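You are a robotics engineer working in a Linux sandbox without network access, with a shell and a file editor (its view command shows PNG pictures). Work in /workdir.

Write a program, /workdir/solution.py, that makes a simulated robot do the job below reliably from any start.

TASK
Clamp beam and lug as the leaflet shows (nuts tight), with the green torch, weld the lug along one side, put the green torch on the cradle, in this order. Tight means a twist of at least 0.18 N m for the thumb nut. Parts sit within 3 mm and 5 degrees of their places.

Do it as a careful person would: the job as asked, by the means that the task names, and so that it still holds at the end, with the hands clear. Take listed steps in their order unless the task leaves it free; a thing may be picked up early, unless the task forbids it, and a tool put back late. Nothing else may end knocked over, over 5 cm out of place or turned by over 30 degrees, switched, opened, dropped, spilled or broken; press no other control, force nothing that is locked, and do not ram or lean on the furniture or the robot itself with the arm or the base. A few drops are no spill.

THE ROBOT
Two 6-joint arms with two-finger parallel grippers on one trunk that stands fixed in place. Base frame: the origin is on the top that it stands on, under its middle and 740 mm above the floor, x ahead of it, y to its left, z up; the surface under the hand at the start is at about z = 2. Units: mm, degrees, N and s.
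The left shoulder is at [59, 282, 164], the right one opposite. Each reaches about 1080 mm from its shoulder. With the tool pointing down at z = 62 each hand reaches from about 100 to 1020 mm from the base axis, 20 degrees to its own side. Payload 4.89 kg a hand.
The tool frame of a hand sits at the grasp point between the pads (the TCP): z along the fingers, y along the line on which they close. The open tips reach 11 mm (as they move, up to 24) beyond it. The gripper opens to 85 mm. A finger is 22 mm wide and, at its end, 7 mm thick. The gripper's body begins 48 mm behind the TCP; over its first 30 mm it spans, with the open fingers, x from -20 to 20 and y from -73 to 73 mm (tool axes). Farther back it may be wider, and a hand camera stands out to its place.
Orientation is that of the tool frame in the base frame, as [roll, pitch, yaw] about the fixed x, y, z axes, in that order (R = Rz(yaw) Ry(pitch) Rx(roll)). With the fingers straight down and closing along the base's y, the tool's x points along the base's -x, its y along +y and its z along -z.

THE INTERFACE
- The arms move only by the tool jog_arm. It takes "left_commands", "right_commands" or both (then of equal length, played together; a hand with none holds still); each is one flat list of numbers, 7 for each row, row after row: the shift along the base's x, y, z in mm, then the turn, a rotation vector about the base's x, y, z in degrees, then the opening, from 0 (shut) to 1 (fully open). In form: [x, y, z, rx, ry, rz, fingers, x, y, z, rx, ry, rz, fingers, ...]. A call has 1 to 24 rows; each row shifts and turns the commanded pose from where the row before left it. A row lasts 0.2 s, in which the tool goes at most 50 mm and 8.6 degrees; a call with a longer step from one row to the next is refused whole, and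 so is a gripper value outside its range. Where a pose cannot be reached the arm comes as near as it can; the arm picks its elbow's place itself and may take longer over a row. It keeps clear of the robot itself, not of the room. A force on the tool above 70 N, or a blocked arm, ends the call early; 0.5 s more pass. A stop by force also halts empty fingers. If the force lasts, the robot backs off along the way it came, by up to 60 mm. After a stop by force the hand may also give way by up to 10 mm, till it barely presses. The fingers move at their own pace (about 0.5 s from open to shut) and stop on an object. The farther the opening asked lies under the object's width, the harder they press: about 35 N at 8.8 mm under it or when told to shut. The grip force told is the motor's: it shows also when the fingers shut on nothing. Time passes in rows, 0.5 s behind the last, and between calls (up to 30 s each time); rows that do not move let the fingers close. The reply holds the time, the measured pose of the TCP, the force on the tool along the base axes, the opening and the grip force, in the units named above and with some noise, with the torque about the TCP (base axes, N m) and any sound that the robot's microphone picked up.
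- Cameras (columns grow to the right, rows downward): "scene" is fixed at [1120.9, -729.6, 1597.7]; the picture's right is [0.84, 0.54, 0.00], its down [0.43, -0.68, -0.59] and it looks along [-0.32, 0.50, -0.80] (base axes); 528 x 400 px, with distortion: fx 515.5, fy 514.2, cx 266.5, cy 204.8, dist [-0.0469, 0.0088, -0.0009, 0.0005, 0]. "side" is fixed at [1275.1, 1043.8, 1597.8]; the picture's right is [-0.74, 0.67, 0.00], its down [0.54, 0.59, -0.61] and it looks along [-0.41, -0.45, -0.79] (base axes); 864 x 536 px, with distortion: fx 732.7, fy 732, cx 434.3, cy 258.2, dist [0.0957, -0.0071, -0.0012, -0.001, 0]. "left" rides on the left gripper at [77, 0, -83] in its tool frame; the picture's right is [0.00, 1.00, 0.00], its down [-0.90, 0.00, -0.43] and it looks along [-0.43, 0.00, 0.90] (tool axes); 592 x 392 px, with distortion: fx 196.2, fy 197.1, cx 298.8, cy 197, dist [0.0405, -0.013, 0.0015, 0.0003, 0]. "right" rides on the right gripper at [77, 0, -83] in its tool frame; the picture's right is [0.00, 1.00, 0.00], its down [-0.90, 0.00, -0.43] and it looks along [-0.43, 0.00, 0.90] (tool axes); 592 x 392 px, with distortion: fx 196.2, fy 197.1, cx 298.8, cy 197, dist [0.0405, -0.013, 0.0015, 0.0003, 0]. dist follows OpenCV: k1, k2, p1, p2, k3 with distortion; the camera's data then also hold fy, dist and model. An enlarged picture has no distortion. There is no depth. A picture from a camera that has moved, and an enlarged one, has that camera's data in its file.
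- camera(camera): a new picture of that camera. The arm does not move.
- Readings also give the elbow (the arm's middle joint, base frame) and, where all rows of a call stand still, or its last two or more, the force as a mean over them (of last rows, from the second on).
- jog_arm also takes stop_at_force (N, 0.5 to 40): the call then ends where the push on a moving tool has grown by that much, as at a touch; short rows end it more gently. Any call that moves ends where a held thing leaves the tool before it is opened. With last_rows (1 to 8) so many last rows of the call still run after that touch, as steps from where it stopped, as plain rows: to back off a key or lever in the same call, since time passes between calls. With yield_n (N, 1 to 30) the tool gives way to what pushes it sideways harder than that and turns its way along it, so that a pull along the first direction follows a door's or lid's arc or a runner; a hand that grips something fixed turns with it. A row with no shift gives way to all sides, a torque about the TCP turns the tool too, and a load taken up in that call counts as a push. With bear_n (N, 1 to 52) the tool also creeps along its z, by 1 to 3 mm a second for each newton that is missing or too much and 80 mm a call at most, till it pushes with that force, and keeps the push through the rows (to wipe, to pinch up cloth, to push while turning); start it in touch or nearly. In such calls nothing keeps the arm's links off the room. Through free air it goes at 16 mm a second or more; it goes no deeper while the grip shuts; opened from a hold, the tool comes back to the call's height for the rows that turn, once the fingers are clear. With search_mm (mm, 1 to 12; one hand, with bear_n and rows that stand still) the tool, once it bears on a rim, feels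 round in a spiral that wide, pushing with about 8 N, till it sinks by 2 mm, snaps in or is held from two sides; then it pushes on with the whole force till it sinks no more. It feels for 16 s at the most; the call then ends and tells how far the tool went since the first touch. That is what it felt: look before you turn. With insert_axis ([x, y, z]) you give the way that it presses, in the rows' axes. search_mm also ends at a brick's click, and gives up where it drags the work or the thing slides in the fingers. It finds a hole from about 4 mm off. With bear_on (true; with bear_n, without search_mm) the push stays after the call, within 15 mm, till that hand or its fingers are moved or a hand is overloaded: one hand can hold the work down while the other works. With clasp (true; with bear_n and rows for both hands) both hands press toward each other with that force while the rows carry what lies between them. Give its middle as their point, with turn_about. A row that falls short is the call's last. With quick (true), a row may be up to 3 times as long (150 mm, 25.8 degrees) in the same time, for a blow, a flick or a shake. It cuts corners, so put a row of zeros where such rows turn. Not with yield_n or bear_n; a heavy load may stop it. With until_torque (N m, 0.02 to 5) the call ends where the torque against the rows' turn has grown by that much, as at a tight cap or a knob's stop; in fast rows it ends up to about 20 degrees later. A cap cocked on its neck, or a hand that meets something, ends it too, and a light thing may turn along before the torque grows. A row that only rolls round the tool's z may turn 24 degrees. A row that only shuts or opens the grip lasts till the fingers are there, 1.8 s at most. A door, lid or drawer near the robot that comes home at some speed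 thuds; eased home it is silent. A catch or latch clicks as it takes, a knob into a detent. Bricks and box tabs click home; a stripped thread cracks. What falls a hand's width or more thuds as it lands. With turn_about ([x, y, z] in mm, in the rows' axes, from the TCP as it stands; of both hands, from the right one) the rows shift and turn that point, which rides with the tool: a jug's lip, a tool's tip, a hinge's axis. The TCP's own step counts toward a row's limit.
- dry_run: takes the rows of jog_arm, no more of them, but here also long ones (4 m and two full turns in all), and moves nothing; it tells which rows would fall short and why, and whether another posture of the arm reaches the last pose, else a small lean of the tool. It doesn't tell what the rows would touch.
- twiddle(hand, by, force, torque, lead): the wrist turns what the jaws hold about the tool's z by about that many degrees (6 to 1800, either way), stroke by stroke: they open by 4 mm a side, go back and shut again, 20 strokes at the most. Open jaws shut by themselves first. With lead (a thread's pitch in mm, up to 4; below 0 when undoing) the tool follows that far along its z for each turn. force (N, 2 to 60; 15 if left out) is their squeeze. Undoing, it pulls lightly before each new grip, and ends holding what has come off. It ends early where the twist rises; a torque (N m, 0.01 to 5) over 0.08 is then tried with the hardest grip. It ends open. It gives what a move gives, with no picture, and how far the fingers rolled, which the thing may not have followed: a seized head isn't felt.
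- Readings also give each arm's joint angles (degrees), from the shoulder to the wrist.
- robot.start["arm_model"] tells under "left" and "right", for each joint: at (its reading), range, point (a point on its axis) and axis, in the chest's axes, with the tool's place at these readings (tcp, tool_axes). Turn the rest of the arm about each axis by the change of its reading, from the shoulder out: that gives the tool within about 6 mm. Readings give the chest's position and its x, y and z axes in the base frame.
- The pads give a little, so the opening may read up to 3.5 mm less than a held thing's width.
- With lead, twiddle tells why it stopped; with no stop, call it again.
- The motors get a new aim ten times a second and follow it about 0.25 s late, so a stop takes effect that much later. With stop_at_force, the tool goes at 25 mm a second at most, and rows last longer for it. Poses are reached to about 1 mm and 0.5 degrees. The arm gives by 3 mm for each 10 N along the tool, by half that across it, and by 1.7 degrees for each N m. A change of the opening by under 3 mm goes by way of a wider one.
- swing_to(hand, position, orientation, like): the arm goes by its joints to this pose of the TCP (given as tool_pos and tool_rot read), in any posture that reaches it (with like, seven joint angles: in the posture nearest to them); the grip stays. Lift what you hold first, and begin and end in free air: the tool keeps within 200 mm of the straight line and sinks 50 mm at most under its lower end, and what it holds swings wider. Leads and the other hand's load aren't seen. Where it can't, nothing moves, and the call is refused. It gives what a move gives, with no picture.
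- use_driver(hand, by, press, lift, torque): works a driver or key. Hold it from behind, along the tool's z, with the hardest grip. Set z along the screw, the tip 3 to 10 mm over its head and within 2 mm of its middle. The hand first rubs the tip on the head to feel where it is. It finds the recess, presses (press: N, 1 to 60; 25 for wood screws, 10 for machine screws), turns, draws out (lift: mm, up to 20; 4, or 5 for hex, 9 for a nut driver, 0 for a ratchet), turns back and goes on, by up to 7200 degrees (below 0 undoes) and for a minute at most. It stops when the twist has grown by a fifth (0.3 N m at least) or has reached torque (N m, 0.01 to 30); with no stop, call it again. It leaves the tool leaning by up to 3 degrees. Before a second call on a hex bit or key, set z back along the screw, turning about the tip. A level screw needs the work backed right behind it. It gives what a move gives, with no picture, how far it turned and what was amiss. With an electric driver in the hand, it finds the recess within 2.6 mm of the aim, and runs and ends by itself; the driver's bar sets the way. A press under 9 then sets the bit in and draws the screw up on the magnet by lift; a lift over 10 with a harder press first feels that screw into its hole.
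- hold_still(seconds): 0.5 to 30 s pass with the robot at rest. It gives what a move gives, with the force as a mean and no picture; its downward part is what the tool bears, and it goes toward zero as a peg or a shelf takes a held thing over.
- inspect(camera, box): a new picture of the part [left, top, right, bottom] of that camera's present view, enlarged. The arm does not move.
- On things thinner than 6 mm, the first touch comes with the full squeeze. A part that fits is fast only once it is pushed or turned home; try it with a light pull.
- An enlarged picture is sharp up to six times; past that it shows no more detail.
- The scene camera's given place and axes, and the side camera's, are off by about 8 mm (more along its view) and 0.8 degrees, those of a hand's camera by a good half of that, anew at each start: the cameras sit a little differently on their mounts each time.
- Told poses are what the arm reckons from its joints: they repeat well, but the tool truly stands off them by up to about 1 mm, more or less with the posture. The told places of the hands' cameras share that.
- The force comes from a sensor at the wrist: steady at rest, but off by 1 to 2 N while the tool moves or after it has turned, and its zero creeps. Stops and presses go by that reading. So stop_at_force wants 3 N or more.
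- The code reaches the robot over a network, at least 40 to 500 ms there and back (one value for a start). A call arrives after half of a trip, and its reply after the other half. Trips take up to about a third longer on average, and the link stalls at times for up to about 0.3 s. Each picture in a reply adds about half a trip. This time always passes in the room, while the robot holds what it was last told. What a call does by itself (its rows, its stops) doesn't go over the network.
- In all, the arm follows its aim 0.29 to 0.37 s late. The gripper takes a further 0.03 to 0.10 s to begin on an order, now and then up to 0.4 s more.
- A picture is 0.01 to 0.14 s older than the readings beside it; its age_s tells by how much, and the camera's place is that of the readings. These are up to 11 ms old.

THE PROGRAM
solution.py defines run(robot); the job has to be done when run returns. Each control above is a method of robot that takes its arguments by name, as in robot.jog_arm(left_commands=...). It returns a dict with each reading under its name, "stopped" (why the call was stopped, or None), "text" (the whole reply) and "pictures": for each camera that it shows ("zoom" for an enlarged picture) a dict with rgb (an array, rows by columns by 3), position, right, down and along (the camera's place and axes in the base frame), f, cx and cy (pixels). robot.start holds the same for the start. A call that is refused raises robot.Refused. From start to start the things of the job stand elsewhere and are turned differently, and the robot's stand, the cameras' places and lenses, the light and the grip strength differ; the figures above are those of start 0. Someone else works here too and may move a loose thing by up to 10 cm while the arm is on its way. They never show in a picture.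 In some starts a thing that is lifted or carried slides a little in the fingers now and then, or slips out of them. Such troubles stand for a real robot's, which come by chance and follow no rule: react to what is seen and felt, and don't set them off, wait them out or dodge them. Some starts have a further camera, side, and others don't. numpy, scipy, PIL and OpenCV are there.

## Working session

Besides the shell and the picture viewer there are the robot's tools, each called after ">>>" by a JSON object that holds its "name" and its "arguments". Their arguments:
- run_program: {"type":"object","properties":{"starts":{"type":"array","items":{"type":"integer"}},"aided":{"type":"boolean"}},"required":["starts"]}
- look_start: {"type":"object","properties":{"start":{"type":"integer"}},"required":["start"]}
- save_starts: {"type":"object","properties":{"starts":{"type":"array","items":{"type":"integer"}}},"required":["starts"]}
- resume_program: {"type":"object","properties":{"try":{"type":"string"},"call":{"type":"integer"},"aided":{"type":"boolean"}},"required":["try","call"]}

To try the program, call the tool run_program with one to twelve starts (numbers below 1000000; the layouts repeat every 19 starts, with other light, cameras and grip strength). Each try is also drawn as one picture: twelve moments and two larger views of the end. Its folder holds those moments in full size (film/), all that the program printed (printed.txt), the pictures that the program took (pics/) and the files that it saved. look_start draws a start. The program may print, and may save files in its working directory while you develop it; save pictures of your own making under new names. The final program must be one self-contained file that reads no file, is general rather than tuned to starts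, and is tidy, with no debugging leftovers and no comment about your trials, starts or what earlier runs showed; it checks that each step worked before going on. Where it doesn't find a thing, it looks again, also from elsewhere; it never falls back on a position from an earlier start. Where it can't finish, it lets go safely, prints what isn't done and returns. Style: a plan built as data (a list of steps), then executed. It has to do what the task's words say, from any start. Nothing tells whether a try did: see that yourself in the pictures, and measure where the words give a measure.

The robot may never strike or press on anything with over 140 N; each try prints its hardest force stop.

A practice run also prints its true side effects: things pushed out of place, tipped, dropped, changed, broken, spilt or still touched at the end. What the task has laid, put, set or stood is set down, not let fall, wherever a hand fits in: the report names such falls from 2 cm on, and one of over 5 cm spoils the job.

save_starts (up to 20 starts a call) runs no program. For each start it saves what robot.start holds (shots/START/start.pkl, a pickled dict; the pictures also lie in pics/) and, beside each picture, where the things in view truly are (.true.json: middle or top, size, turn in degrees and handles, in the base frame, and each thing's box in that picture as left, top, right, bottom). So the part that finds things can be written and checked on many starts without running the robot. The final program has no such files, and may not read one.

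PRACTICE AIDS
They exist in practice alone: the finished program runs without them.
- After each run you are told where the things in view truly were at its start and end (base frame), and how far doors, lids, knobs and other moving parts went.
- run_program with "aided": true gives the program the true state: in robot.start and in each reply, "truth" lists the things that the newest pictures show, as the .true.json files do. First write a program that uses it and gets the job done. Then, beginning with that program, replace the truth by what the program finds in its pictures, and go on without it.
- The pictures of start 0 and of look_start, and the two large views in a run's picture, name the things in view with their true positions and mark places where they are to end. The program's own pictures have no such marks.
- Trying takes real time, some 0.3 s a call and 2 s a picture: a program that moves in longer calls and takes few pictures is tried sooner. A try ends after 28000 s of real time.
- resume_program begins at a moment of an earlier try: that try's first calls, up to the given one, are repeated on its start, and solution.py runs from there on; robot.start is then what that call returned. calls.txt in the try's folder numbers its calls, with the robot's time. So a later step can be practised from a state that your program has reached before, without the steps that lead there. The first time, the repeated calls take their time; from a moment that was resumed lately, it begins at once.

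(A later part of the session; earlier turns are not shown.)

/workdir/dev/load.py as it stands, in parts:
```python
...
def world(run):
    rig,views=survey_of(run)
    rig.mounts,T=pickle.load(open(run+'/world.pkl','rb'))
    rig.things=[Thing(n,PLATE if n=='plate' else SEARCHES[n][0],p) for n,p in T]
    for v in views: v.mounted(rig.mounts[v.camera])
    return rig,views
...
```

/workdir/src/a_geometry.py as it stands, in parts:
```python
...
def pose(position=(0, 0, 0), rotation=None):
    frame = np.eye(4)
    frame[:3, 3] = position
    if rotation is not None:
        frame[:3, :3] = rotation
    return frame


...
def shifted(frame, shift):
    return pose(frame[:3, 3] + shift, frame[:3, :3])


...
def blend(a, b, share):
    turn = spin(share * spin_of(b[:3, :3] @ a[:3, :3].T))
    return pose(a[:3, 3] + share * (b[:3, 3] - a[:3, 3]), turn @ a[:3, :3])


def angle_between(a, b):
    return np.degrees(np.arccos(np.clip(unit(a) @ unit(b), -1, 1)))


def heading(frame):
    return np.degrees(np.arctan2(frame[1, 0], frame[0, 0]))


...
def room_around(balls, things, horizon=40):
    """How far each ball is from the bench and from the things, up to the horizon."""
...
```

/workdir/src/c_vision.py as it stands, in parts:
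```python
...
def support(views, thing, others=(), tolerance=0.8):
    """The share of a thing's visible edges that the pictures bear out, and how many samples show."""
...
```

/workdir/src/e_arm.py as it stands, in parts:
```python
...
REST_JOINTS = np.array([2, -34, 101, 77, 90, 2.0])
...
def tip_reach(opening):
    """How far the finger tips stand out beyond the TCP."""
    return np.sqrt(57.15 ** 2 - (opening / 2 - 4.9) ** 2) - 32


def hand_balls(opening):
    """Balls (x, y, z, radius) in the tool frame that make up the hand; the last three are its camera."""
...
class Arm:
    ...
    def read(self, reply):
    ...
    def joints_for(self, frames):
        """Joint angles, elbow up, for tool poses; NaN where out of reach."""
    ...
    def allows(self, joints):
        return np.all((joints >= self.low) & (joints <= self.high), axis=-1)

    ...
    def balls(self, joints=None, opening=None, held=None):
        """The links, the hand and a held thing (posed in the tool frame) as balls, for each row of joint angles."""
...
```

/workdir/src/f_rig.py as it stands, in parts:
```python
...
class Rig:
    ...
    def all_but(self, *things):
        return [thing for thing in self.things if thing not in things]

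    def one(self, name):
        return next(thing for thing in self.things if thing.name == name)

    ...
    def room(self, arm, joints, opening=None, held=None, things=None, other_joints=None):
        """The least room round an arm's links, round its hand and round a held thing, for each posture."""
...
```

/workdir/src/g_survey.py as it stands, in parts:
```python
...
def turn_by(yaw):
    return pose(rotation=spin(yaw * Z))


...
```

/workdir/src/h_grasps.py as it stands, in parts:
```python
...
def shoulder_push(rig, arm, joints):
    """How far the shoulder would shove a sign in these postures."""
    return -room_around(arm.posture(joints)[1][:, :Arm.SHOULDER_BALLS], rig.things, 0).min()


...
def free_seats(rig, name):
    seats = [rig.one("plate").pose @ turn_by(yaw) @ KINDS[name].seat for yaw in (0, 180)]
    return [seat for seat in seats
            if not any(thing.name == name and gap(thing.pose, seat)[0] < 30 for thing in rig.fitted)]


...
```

```bash
cd /workdir && cat > /tmp/c.py <<'E'
exec(open('/workdir/dev/load.py').read())
rig,views=world('runs/007_start19')
for t in rig.things: print(t.name,t.pose[:3,3].round(1),round(heading(t.pose)),t.pose[:3,2].round(2), t.pose[:3,0].round(2))
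for thing in [t for t in rig.things if t.name=='shoe']:
  for arm in rig.arms.values():
    for g in KINDS['shoe'].grasps:
        tool=thing.pose@g.pose
        lean=angle_between(tool[:3,2],-Z)
        if lean>62: continue
        joints = arm.joints_for([tool, blend(tool, tool @ APPROACH, 0.3), tool @ APPROACH, shifted(tool, 51 * Z)])
        ok=arm.allows(joints).all()
        print(arm.side,g.width,round(lean),joints[0].round(),ok, rig.room(arm, joints, g.width+10, None, rig.all_but(thing), REST_JOINTS).min(1) if ok else '')
print('seats')
thing=rig.one('shoe')
for seat in free_seats(rig,'shoe'):
  for arm in rig.arms.values():
    for g in KINDS['shoe'].grasps[10:18]:
        tool=seat@g.pose
        lean=angle_between(tool[:3,2],-Z)
        joints = arm.joints_for([tool, blend(tool, tool @ APPROACH, 0.3), tool @ APPROACH, shifted(tool, 51 * Z)])
        ok=arm.allows(joints).all()
        print(arm.side,g.width,round(lean),joints[0].round(),ok, rig.room(arm, joints, g.width+10, None, rig.all_but(thing), REST_JOINTS).min(1) if ok else '')
E
python /tmp/c.py
```

```text
plate [489.4 251.4   0. ] 90 [-0. -0.  1.] [0. 1. 0.]
leaflet [ 208.5 -111.7    0. ] -3 [-0. -0.  1.] [ 1.   -0.06  0.  ]
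card [187.8 332.8   0. ] -1 [-0. -0.  1.] [ 1.   -0.01  0.  ]
board [543.7 -73.8  -0. ] 0 [-0.  0.  1.] [ 1. -0.  0.]
welder [120.4 825.2   0. ] 1 [ 0. -0.  1.] [ 1.    0.02 -0.  ]
holder [390.1 510.9   0. ] 90 [ 0. -0.  1.] [0. 1. 0.]
cradle [583.5 597.9   0. ] 25 [ 0. -0.  1.] [ 0.91  0.42 -0.  ]
beam [672.8 255.5   0.3] 107 [ 0. -0.  1.] [-0.3   0.96  0.  ]
shoe [392.5 -10.5  35.9] -50 [-0.36  0.93  0.01] [ 0.   -0.01  1.  ]
shoe [653.5 108.2  36.1] -75 [-0.12  0.99  0.01] [ 0.   -0.01  1.  ]
strap [621.  -33.1  28.9] -8 [ 0.39 -0.06  0.92] [ 0.91 -0.13 -0.4 ]
strap [ 576.8 -135.7   28.8] -76 [ 0.09 -0.39  0.92] [ 0.22 -0.89 -0.4 ]
nut [655.5 498.7   0.2] -5 [-0.02 -0.03  1.  ] [ 1.   -0.09  0.01]
nut [572.7 470.2  -0. ] -24 [-0.04 -0.07  1.  ] [ 0.91 -0.41  0.01]
lug [389.7 511.5   8.7] 90 [ 0.01 -0.01  1.  ] [-0.    1.    0.01]
torch [526.3 569.5  86.2] -155 [ 0.01 -0.02  1.  ] [-0.91 -0.42 -0.  ]
left 30 60 [  8.  48. 153. 241.  41. -43.] False 
left 30 60 [  8.  48. 153. 241.  41. 137.] False 
left 30 55 [ 11.  39. 153. 229.  46. -43.] False 
left 30 55 [ 11.  39. 153. 229.  46. 137.] False 
left 30 45 [ 15.  27. 151. 208.  55. -44.] False 
left 30 45 [ 15.  27. 151. 208.  55. 136.] False 
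left 30 35 [ 20.  18. 147. 189.  65. -43.] False 
left 30 35 [ 20.  18. 147. 189.  65. 137.] False 
left 30 25 [ 25.  14. 141. 173.  73. -41.] True [40.   -4.34 40.  ]
left 30 25 [ 25.  14. 141. 173.  73. 139.] True [40.   -4.34 40.  ]
left 30 10 [ 31.  13. 131. 152.  84. -38.] True [35.31  2.21 40.  ]
left 30 10 [ 31.  13. 131. 152.  84. 142.] True [35.31  2.21 40.  ]
left 30 0 [ 34.  15. 124. 139.  90. -35.] True [40.    6.42 40.  ]
left 30 0 [ 34.  15. 124. 139.  90. 145.] True [40.    6.42 40.  ]
right 30 60 [ 60.  48.  78.  79. 132. 148.] True [ 40.   -28.58  40.  ]
right 30 60 [ 60.  48.  78.  79. 132. -32.] True [ 19.76 -17.32  40.  ]
right 30 55 [ 59.  44.  82.  85. 130. 144.] True [ 40.   -12.36  40.  ]
right 30 55 [ 59.  44.  82.  85. 130. -36.] True [ 23.14 -12.36  40.  ]
right 30 45 [ 57.  39.  88.  97. 124. 136.] True [ 25.19 -11.4   40.  ]
right 30 45 [ 57.  39.  88.  97. 124. -44.] True [ 25.19 -11.4   40.  ]
right 30 35 [ 55.  35.  94. 108. 118. 129.] True [27.51 -8.66 40.  ]
right 30 35 [ 55.  35.  94. 108. 118. -51.] True [27.51 -8.66 40.  ]
right 30 25 [ 52.  31.  99. 117. 111. 123.] True [38.29 -4.34 40.  ]
right 30 25 [ 52.  31.  99. 117. 111. -57.] True [38.29 -4.34 40.  ]
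right 30 10 [ 47.  26. 107. 129.  99. 116.] True [40.    2.21 40.  ]
right 30 10 [ 47.  26. 107. 129.  99. -64.] True [40.    2.21 40.  ]
right 30 0 [ 42.  23. 112. 135.  90. 111.] True [40.    6.42 40.  ]
right 30 0 [ 42.  23. 112. 135.  90. -69.] True [40.    6.42 40.  ]
left 30 60 [-11.  38. 114. 145.  31. -97.] True [ -8.35 -35.92  40.  ]
left 30 60 [-11.  38. 114. 145.  31.  83.] True [ -8.35 -35.92  40.  ]
left 30 55 [ -9.  35. 114. 146.  35. -94.] True [ -3.53 -30.99  40.  ]
left 30 55 [ -9.  35. 114. 146.  35.  86.] True [ -3.53 -30.99  40.  ]
left 30 45 [ -6.  33. 112. 145.  45. -89.] True [  5.7  -17.75  40.  ]
left 30 45 [ -6.  33. 112. 145.  45.  91.] True [  5.7  -16.21  40.  ]
left 30 35 [ -3.  31. 110. 144.  55. -85.] True [ 16.23 -27.45  40.  ]
left 30 35 [ -3.  31. 110. 144.  55.  95.] True [ 16.23 -11.36  40.  ]
left 30 25 [  1.  30. 107. 141.  66. -81.] True [ 27.49 -22.92  40.  ]
left 30 25 [  1.  30. 107. 141.  66.  99.] True [ 27.49 -12.64  40.  ]
left 30 10 [  7.  30. 102. 135.  81. -76.] True [ 40.   -11.07  40.  ]
left 30 10 [  7.  30. 102. 135.  81. 104.] True [ 40.   -11.07  40.  ]
left 30 0 [ 11.  32.  98. 129.  90. -72.] True [40.   -9.38 40.  ]
left 30 0 [ 11.  32.  98. 129.  90. 108.] True [40.   -9.38 40.  ]
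right 30 60 [ 47.  nan  nan  nan 131. 149.] False 
right 30 60 [ 47.  nan  nan  nan 131. -31.] False 
right 30 55 [ 47.  nan  nan  nan 129. 145.] False 
right 30 55 [ 47.  nan  nan  nan 129. -35.] False 
right 30 45 [ 45.  nan  nan  nan 123. 138.] False 
right 30 45 [ 45.  nan  nan  nan 123. -42.] False 
right 30 35 [ 44.  nan  nan  nan 117. 132.] False 
right 30 35 [ 44.  nan  nan  nan 117. -48.] False 
right 30 25 [ 42.  71.  22.  78. 110. 128.] False 
right 30 25 [ 42.  71.  22.  78. 110. -52.] False 
right 30 10 [ 38.  60.  44.  99.  98. 122.] True [-25.29 -11.07  40.  ]
right 30 10 [ 38.  60.  44.  99.  98. -58.] True [-25.29 -11.07  40.  ]
right 30 0 [ 36.  55.  54. 109.  90. 119.] True [-15.83  -9.38  40.  ]
right 30 0 [ 36.  55.  54. 109.  90. -61.] True [-15.83  -9.38  40.  ]
seats
left 30 35 [  0.   7. 128. 135.  55.  90.] True [35.47 40.   40.  ]
left 30 35 [  0.   7. 128. 135.  55. -90.] True [35.47 40.   40.  ]
left 30 45 [ -4.   9. 130. 134.  45.  84.] True [21.9 40.  40. ]
left 30 45 [ -4.   9. 130. 134.  45. -96.] True [21.9 40.  40. ]
left 30 55 [ -8.  11. 132. 132.  36.  76.] True [10.23 40.   40.  ]
left 30 55 [  -8.   11.  132.  132.   36. -104.] True [10.23 26.95 40.  ]
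left 30 65 [-11.  14. 132. 124.  27.  65.] False 
left 30 65 [ -11.   14.  132.  124.   27. -115.] False 
right 30 35 [ 49.  53.  47.  71. 112. -35.] True [ 9.26 40.   40.  ]
right 30 35 [ 49.  53.  47.  71. 112. 145.] True [ 9.26 40.   40.  ]
right 30 45 [ 51.  61.  33.  56. 117. -30.] False 
right 30 45 [ 51.  61.  33.  56. 117. 150.] False 
right 30 55 [ 52.  77.   4.  32. 120. -24.] False 
right 30 55 [ 52.  77.   4.  32. 120. 156.] False 
right 30 65 [ 53.  nan  nan  nan 123. -18.] False 
right 30 65 [ 53.  nan  nan  nan 123. 162.] False 
left 30 35 [  9.   9. 123. 126. 125. -80.] True [40. 40. 40.]
left 30 35 [  9.   9. 123. 126. 125. 100.] True [40. 40. 40.]
left 30 45 [ 13.  13. 122. 122. 134. -73.] True [19.78 40.   40.  ]
left 30 45 [ 13.  13. 122. 122. 134. 107.] True [40. 40. 40.]
left 30 55 [ 16.  17. 120. 116. 142. -64.] True [ 1.72 40.   40.  ]
left 30 55 [ 16.  17. 120. 116. 142. 116.] True [40.   26.95 40.  ]
left 30 65 [ 18.  21. 117. 105. 149. -52.] True [-14.84  40.    40.  ]
left 30 65 [ 18.  21. 117. 105. 149. 128.] True [40.    3.68 40.  ]
right 30 35 [ 46.  49.  68. 144.  67. 142.] True [36.15 40.   40.  ]
right 30 35 [ 46.  49.  68. 144.  67. -38.] True [36.15 40.   40.  ]
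right 30 45 [ 44.  49.  74. 159.  60. 144.] True [29.41 40.   40.  ]
right 30 45 [ 44.  49.  74. 159.  60. -36.] True [29.41 40.   40.  ]
right 30 55 [ 43.  52.  78. 174.  53. 148.] True [16.66 40.   40.  ]
right 30 55 [ 43.  52.  78. 174.  53. -32.] True [16.66 26.95 40.  ]
right 30 65 [ 41.  56.  79. 189.  47. 154.] True [-1.7 40.  40. ]
right 30 65 [ 41.  56.  79. 189.  47. -26.] True [-1.7   3.68 40.  ]
```

```bash
cd /workdir && cat > /tmp/c.py <<'E'
exec(open('/workdir/dev/load.py').read())
def why(rig,arm,thing,place,g,spare=5):
    tool=place@g.pose
    joints = arm.joints_for([tool, blend(tool, tool @ APPROACH, 0.3), tool @ APPROACH, shifted(tool, (KINDS[thing.name].lead_in+40) * Z)])
    if not arm.allows(joints).all(): return f'joints {joints[0].round()}'
    b=arm.balls(joints,g.width+2*spare)[:,3:]
    out=[]
    for t in rig.all_but(thing)+[None]:
        r=room_around(b,[t] if t else [])
        k=np.unravel_index(r.argmin(),r.shape)
        out.append((round(r.min(),1),t.name if t else 'bench',int(k[0]),int(k[1]+3-35)))
    return joints[0].round(),sorted(out)[:2], round(shoulder_push(rig,arm,joints))
rig,views=world('runs/007_start19')
for thing in [t for t in rig.things if t.name=='nut']:
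    for yaw in (0,90,180,270):
        print(why(rig,rig.arms['left'],thing,thing.pose@turn_by(yaw),KINDS['nut'].grasps[0]))
sh=rig.one('shoe')
print(why(rig,rig.arms['right'],sh,sh.pose,KINDS['shoe'].grasps[12]))
print(hand_balls(40).round(1)[:32], tip_reach(29),tip_reach(39),tip_reach(47))
for r in sorted(glob.glob('runs/007*')):
    rig,views=world(r)
    if rig.things: print(r,rig.one('plate').pose[:3,3].round(1), support(views,rig.one('plate'),rig.things))
E
python /tmp/c.py
```

```text
(array([-20.,  28., 106., 135.,  91., -25.]), [(np.float64(-11.1), 'card', 0, -32), (np.float64(4.8), 'beam', 0, 49)], 23)
(array([-20.,  28., 106., 135.,  91.,  65.]), [(np.float64(-11.1), 'card', 0, -32), (np.float64(5.1), 'beam', 0, 18)], 23)
(array([-20.,  28., 106., 135.,  91., 155.]), [(np.float64(-11.1), 'card', 0, -32), (np.float64(4.8), 'beam', 0, 16)], 23)
(array([ -20.,   28.,  106.,  135.,   91., -115.]), [(np.float64(-11.1), 'card', 0, -32), (np.float64(5.1), 'beam', 0, 47)], 23)
(array([-19.,  19., 122., 144.,  93., -43.]), [(np.float64(-4.3), 'card', 0, -32), (np.float64(-0.9), 'plate', 0, 52)], 21)
(array([-19.,  19., 122., 144.,  93.,  47.]), [(np.float64(-4.3), 'card', 0, -32), (np.float64(4.6), 'beam', 0, 18)], 21)
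(array([-19.,  19., 122., 144.,  93., 137.]), [(np.float64(-4.3), 'card', 0, -32), (np.float64(-0.9), 'plate', 0, 27)], 21)
(array([ -19.,   19.,  122.,  144.,   93., -133.]), [(np.float64(-4.3), 'card', 0, -32), (np.float64(4.6), 'beam', 0, 47)], 21)
(array([ 57.,  39.,  88.,  97., 124., 136.]), [(np.float64(-11.4), 'plate', 0, 26), (np.float64(3.5), 'leaflet', 0, 60)], 0)
[[ -7.3  23.7  19.4   3.7]
 [ -7.3  23.7  12.1   3.7]
 [ -7.3  23.7   4.1   3.7]
 [ -7.3  23.7  -3.9   3.7]
 [ -7.3  23.7 -10.9   3.7]
 [  0.   23.7  19.4   3.7]
 [  0.   23.7  12.1   3.7]
 [  0.   23.7   4.1   3.7]
 [  0.   23.7  -3.9   3.7]
 [  0.   23.7 -10.9   3.7]
 [  7.3  23.7  19.4   3.7]
 [  7.3  23.7  12.1   3.7]
 [  7.3  23.7   4.1   3.7]
 [  7.3  23.7  -3.9   3.7]
 [  7.3  23.7 -10.9   3.7]
 [-10.   21.   22.1   1. ]
 [-10.   26.   22.1   1. ]
 [ 10.   21.   22.1   1. ]
 [ 10.   26.   22.1   1. ]
 [ -5.   28.   -3.9   7. ]
 [ -5.   31.  -15.9   9. ]
 [ -5.   41.  -26.9  11. ]
 [ -5.   50.  -49.4  11. ]
 [ -5.   54.  -76.   12. ]
 [-10.   21.  -49.4  10. ]
 [  5.   28.   -3.9   7. ]
 [  5.   31.  -15.9   9. ]
 [  5.   41.  -26.9  11. ]
 [  5.   50.  -49.4  11. ]
 [  5.   54.  -76.   12. ]
 [ 10.   21.  -49.4  10. ]
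 [ -7.3 -23.7  19.4   3.7]] 24.337931271923715 23.253619790924105 22.038527922214904
runs/007_start19 [489.4 251.4   0. ] (np.float32(0.8798777), 7421)
runs/007_start21 [488.9 150.2  -0. ] (np.float32(0.9537434), 7268)
runs/007_start22 [489.8 250.2  -0. ] (np.float32(0.9803083), 7127)
runs/007_start23 [489.2 149.6  -0. ] (np.float32(0.9479039), 7383)
runs/007_start24 [490.2 299.5  -0. ] (np.float32(0.6904329), 7426)
runs/007_start26 [489.7 199.6  -0. ] (np.float32(0.93539333), 7509)
runs/007_start27 [490.6 249.2  -0. ] (np.float32(0.9719215), 7260)
runs/007_start29 [489.2 250.7  -0. ] (np.float32(0.92313856), 7467)
runs/007_start31 [489.5 149.8  -0. ] (np.float32(0.97845906), 7316)
runs/007_start32 [489.5 199.4  -0. ] (np.float32(0.9492527), 7511)
runs/007_start33 [489.8 250.1  -0. ] (np.float32(0.96333313), 7278)
```

```bash
cd /workdir && grep "thumb nut" dev/layouts.txt | awk '{print $(NF-2),$(NF-1),$NF}' | sort | uniq -c; grep -E "START|shoe|strap" dev/layouts.txt | sed -E 's/\[60.0, 68.0, 116.0\]|\[114.0, 41.0, 58.0\]//; s/\.0//g; s/START ([0-9]+).*/\n\1:/; s/ +beam / /; s/ +forked / /' | tr -d '\n' | sed -E 's/([0-9]+:)/\n\1/g'; echo; head -8 runs/005_start5/calls.txt | cut -c1-200; python - <<'E'
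import pickle
s=pickle.load(open('/workdir/shots/0/start.pkl','rb'))
print(s.keys()); print(s['arm_model']['left']['range'])
E
tail -30 runs/005_start5/printed.txt | cut -c1-250
```

```text
     38 0 [0.0, 17.0]

0: shoe (377, 31, 30)  -69 90 [0, 60]  shoe (649, 154, 30)  -83 90 [0, 60]  strap (589, -181, 30)  104 23 [-19, 79]  strap (667, -41, 30)  172 23 [-19, 79] 
1: shoe (596, -191, 59)  103 4 [-1, 119]  shoe (675, -179, 54)  -176 20 [-10, 119]  strap (376, 45, 24)  -29 10 [-14, 62]  strap (474, -102, 47)  -83 0 [18, 76] 
2: shoe (409, -149, 59)  39 3 [-1, 120]  shoe (619, -331, 30)  -148 90 [0, 60]  strap (365, 12, 24)  -88 10 [-14, 62]  strap (652, -63, 24)  -12 10 [-14, 62] 
3: shoe (610, -119, 61)  90 0 [3, 119]  shoe (614, 105, 33)  -160 92 [-3, 69]  strap (395, -105, 24)  -113 10 [-14, 62]  strap (539, -123, 47)  -92 0 [18, 76] 
4: shoe (659, -260, 61)  174 0 [3, 119]  shoe (671, -70, 60)  -74 4 [-1, 120]  strap (374, -47, 24)  -72 10 [-14, 62]  strap (396, -198, 24)  -148 10 [-14, 62] 
5: shoe (421, 27, 30)  -152 90 [0, 60]  shoe (681, -14, 59)  -151 4 [-1, 120]  strap (552, -32, 47)  -23 4 [14, 80]  strap (635, -152, 33)  -32 0 [4, 62] 
6: shoe (680, 28, 59)  -150 4 [-1, 119]  shoe (687, -134, 59)  136 3 [-1, 119]  strap (403, 1, 24)  84 10 [-14, 62]  strap (544, -111, 47)  -168 0 [18, 76] 
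7: shoe (397, -168, 30)  -76 90 [0, 60]  shoe (610, -84, 61)  90 0 [3, 119]  strap (356, 257, 24)  -88 10 [-14, 62]  strap (470, -94, 47)  90 1 [18, 77] 
8: shoe (628, 98, 30)  -83 90 [0, 60]  shoe (683, -189, 30)  75 90 [0, 60]  strap (302, 342, 24)  -23 10 [-14, 62]  strap (564, -200, 23)  -126 102 [-8, 55] 
9: shoe (591, -198, 59)  136 3 [-1, 119]  shoe (652, 33, 59)  -84 6 [-2, 120]  strap (423, -90, 32)  179 3 [0, 65]  strap (702, -94, 24)  103 10 [-14, 62] 
10: shoe (610, -34, 61)  90 0 [3, 119]  shoe (693, -154, 30)  -91 90 [0, 60]  strap (351, 118, 24)  -101 10 [-14, 62]  strap (380, -101, 24)  -114 10 [-14, 62] 
11: shoe (575, -301, 59)  132 3 [-1, 119]  shoe (610, -134, 61)  90 0 [3, 119]  strap (413, -164, 29)  89 25 [-16, 74]  strap (685, -240, 24)  89 10 [-14, 62] 
12: shoe (600, -355, 30)  83 90 [0, 60]  shoe (636, -48, 30)  44 90 [0, 60]  strap (377, -90, 24)  -134 10 [-14, 62]  strap (383, -202, 24)  -76 10 [-14, 62] 
13: shoe (703, 12, 30)  118 90 [0, 60]  shoe (731, -278, 30)  146 90 [0, 60]  strap (404, -115, 24)  122 10 [-14, 62]  strap (686, -132, 24)  -88 10 [-14, 62] 
14: shoe (673, -78, 41)  153 75 [-3, 85]  shoe (692, -17, 59)  107 3 [0, 119]  strap (388, -17, 24)  113 10 [-14, 62]  strap (528, -27, 47)  -9 0 [18, 76] 
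15: shoe (615, -190, 59)  131 3 [-1, 120]  shoe (640, 121, 30)  -73 90 [0, 60]  strap (387, -138, 17)  134 93 [-9, 44]  strap (535, -44, 47)  90 0 [18, 76] 
16: shoe (641, -176, 44)  66 71 [-4, 91]  shoe (678, -107, 59)  170 5 [-1, 119]  strap (353, 181, 24)  -116 10 [-14, 62]  strap (370, -31, 24)  42 10 [-14, 62] 
17: shoe (610, -84, 61)  90 0 [3, 119]  shoe (723, -21, 30)  178 90 [0, 60]  strap (389, -153, 24)  69 10 [-14, 62]  strap (693, -148, 24)  -104 10 [-14, 62] 
18: shoe (691, -93, 55)  -97 39 [-9, 119]  shoe (696, -166, 59)  -146 3 [-1, 119]  strap (368, -36, 24)  -39 10 [-14, 62]  strap (535, -44, 47)  90 0 [18, 76] 
1 2.5 s jog_arm
2 2.5 s camera
3 3.8 s jog_arm
4 3.9 s camera
5 5.0 s jog_arm
6 5.0 s camera
7 6.1 s jog_arm
8 6.2 s camera
dict_keys(['stopped', 'text', 'clock', 'left_tool_pos', 'left_tool_rot', 'left_contact_force', 'left_wrist_torque', 'left_opening', 'left_grasp_force', 'left_joint angles', 'left_elbow', 'right_tool_pos', 'right_tool_rot', 'right_contact_force', 'right_wrist_torque', 'right_opening', 'right_grasp_force', 'right_joint angles', 'right_elbow', 'chest position', 'chest axes', 'pictures', 'arm_model'])
[[-170.0, 170.0], [-95.0, 112.0], [0.0, 0.0], [2.0, 164.0], [-66.0, 273.0], [-170.0, 170.0], [-175.0, 175.0]]
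[-14.9, 2.2, 0.0, 97.7, 99.9, 90.1, -14.9] [('weld card', [210.0, 330.0, 84.0], 95.0, 0, None)]
[-20.9, 2.1, 0.0, 97.7, 100.0, 90.0, -20.9] [('weld card', [223.0, 337.0, 84.0], 96.0, 0, None)]
[-24.9, 2.1, 0.0, 97.7, 100.0, 90.0, -24.9] [('weld card', [231.0, 342.0, 84.0], 97.0, 0, None)]
[-28.9, 2.1, 0.0, 97.8, 100.0, 90.0, -29.0] [('weld card', [239.0, 347.0, 84.0], 98.0, 0, None)]
[-32.9, 2.1, 0.0, 97.8, 100.0, 90.0, -32.9] [('weld card', [247.0, 351.0, 84.0], 99.0, 0, None)]
torch [604. 606. 283.] [603.3, 605.7, 282.4] [-31.2, 25.1, 0.0, 65.6, 65.8, 92.6, -5.7]
torch [561. 621. 283.] [560.8, 620.7, 282.3] [-46.9, 5.7, 0.0, 94.3, 90.1, 67.0, 66.2]
torch [615. 505. 263.] [614.6, 504.8, 262.9] [-18.2, 10.1, 0.0, 91.6, 100.5, 99.8, 96.7]
torch [646. 440. 204.] [645.5, 439.6, 203.9] [-2.5, 23.7, 0.0, 84.9, 93.6, 122.1, 117.0]
torch [526. 458. 231.] [526.7, 458.0, 231.2] [-10.1, -5.4, 0.0, 119.5, 127.2, 111.7, 57.4]
torch [474. 545. 254.] [473.1, 544.3, 253.2] [-36.7, -17.7, 0.0, 123.6, 120.6, 86.9, -11.3]
torch [685. 528. 243.] [684.6, 528.2, 242.0] [-16.6, 28.0, 0.0, 68.6, 82.7, 104.2, 135.3]
[('green torch', [553.0, 582.0, 63.0], 115.0, 0, None), ('green torch trigger', [551.0, 602.0, 85.0], None, None, -0.0), ('green torch lead', [533.0, 824.0, 17.0], None, None, None), ('weld card', [269.0, 362.0, 84.0], 100.0, 0, None)]
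44 44.5 0.0 [-0.5, 0.0, -0.5] ['clock: 43.8'] [('green torch', [553.0, 582.0, 63.0], 115.0, 0, None), ('green torch trigger', [551.0, 602.0, 85.0], None, None, -0.0), ('green torch lead', [533.0, 824.0, 17.0], None, None, None)]
38 38.5 0.1 [0.0, -0.1, -0.5] ['clock: 45.5'] [('green torch', [553.0, 582.0, 63.0], 115.0, 0, None), ('green torch trigger', [551.0, 602.0, 85.0], None, None, -0.0), ('green torch lead', [533.0, 824.0, 17.0], None, None, None)]
34.5 35.2 1.3 [0.1, -0.3, -0.3] ['clock: 47.2'] [('green torch', [553.0, 582.0, 63.0], 115.0, 0, None), ('green torch trigger', [552.0, 601.0, 85.0], None, None, 1.3), ('green torch lead', [533.0, 824.0, 17.0], None, None, None)]
STOP stopped in row 5 (left hand): the held thing left the tool; the commanded pose is now the measured one
31 32.5 3.4 [0.0, -1.6, 0.3] ['clock: 49.2', 'heard: click, click', 'stopped in row 5 (left hand): the held thing left the tool; the commanded pose is now the measured one'] [('green torch', [552.0, 583.0, 63.0], 115.0, 0, None), ('green torch trigge
27.5 31.2 12.4 [1.4, -2.1, 0.2] ['clock: 51.1'] [('green torch', [552.0, 583.0, 63.0], 115.0, 0, None), ('green torch trigger', [553.0, 599.0, 85.0], None, None, 5.0), ('green torch lead', [533.0, 824.0, 17.0], None, None, None)]
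24 30.8 22.7 [0.0, -4.3, 2.4] ['clock: 52.9'] [('green torch', [552.0, 583.0, 63.0], 115.0, 0, None), ('green torch trigger', [552.0, 598.0, 85.0], None, None, 5.0), ('green torch lead', [533.0, 824.0, 17.0], None, None, None)]
20 30.8 22.6 [0.8, -4.6, 0.5] ['clock: 54.6'] [('green torch', [552.0, 583.0, 63.0], 115.0, 0, None), ('green torch trigger', [552.0, 598.0, 85.0], None, None, 5.0), ('green torch lead', [533.0, 824.0, 17.0], None, None, None)]
[('green torch', [553.0, 581.0, 63.0], 115.0, 0, None), ('green torch trigger', [551.0, 601.0, 85.0], None, None, -0.0), ('green torch lead', [533.0, 824.0, 17.0], None, None, None), ('weld card', [269.0, 362.0, 84.0], 100.0, 0, None)]
```

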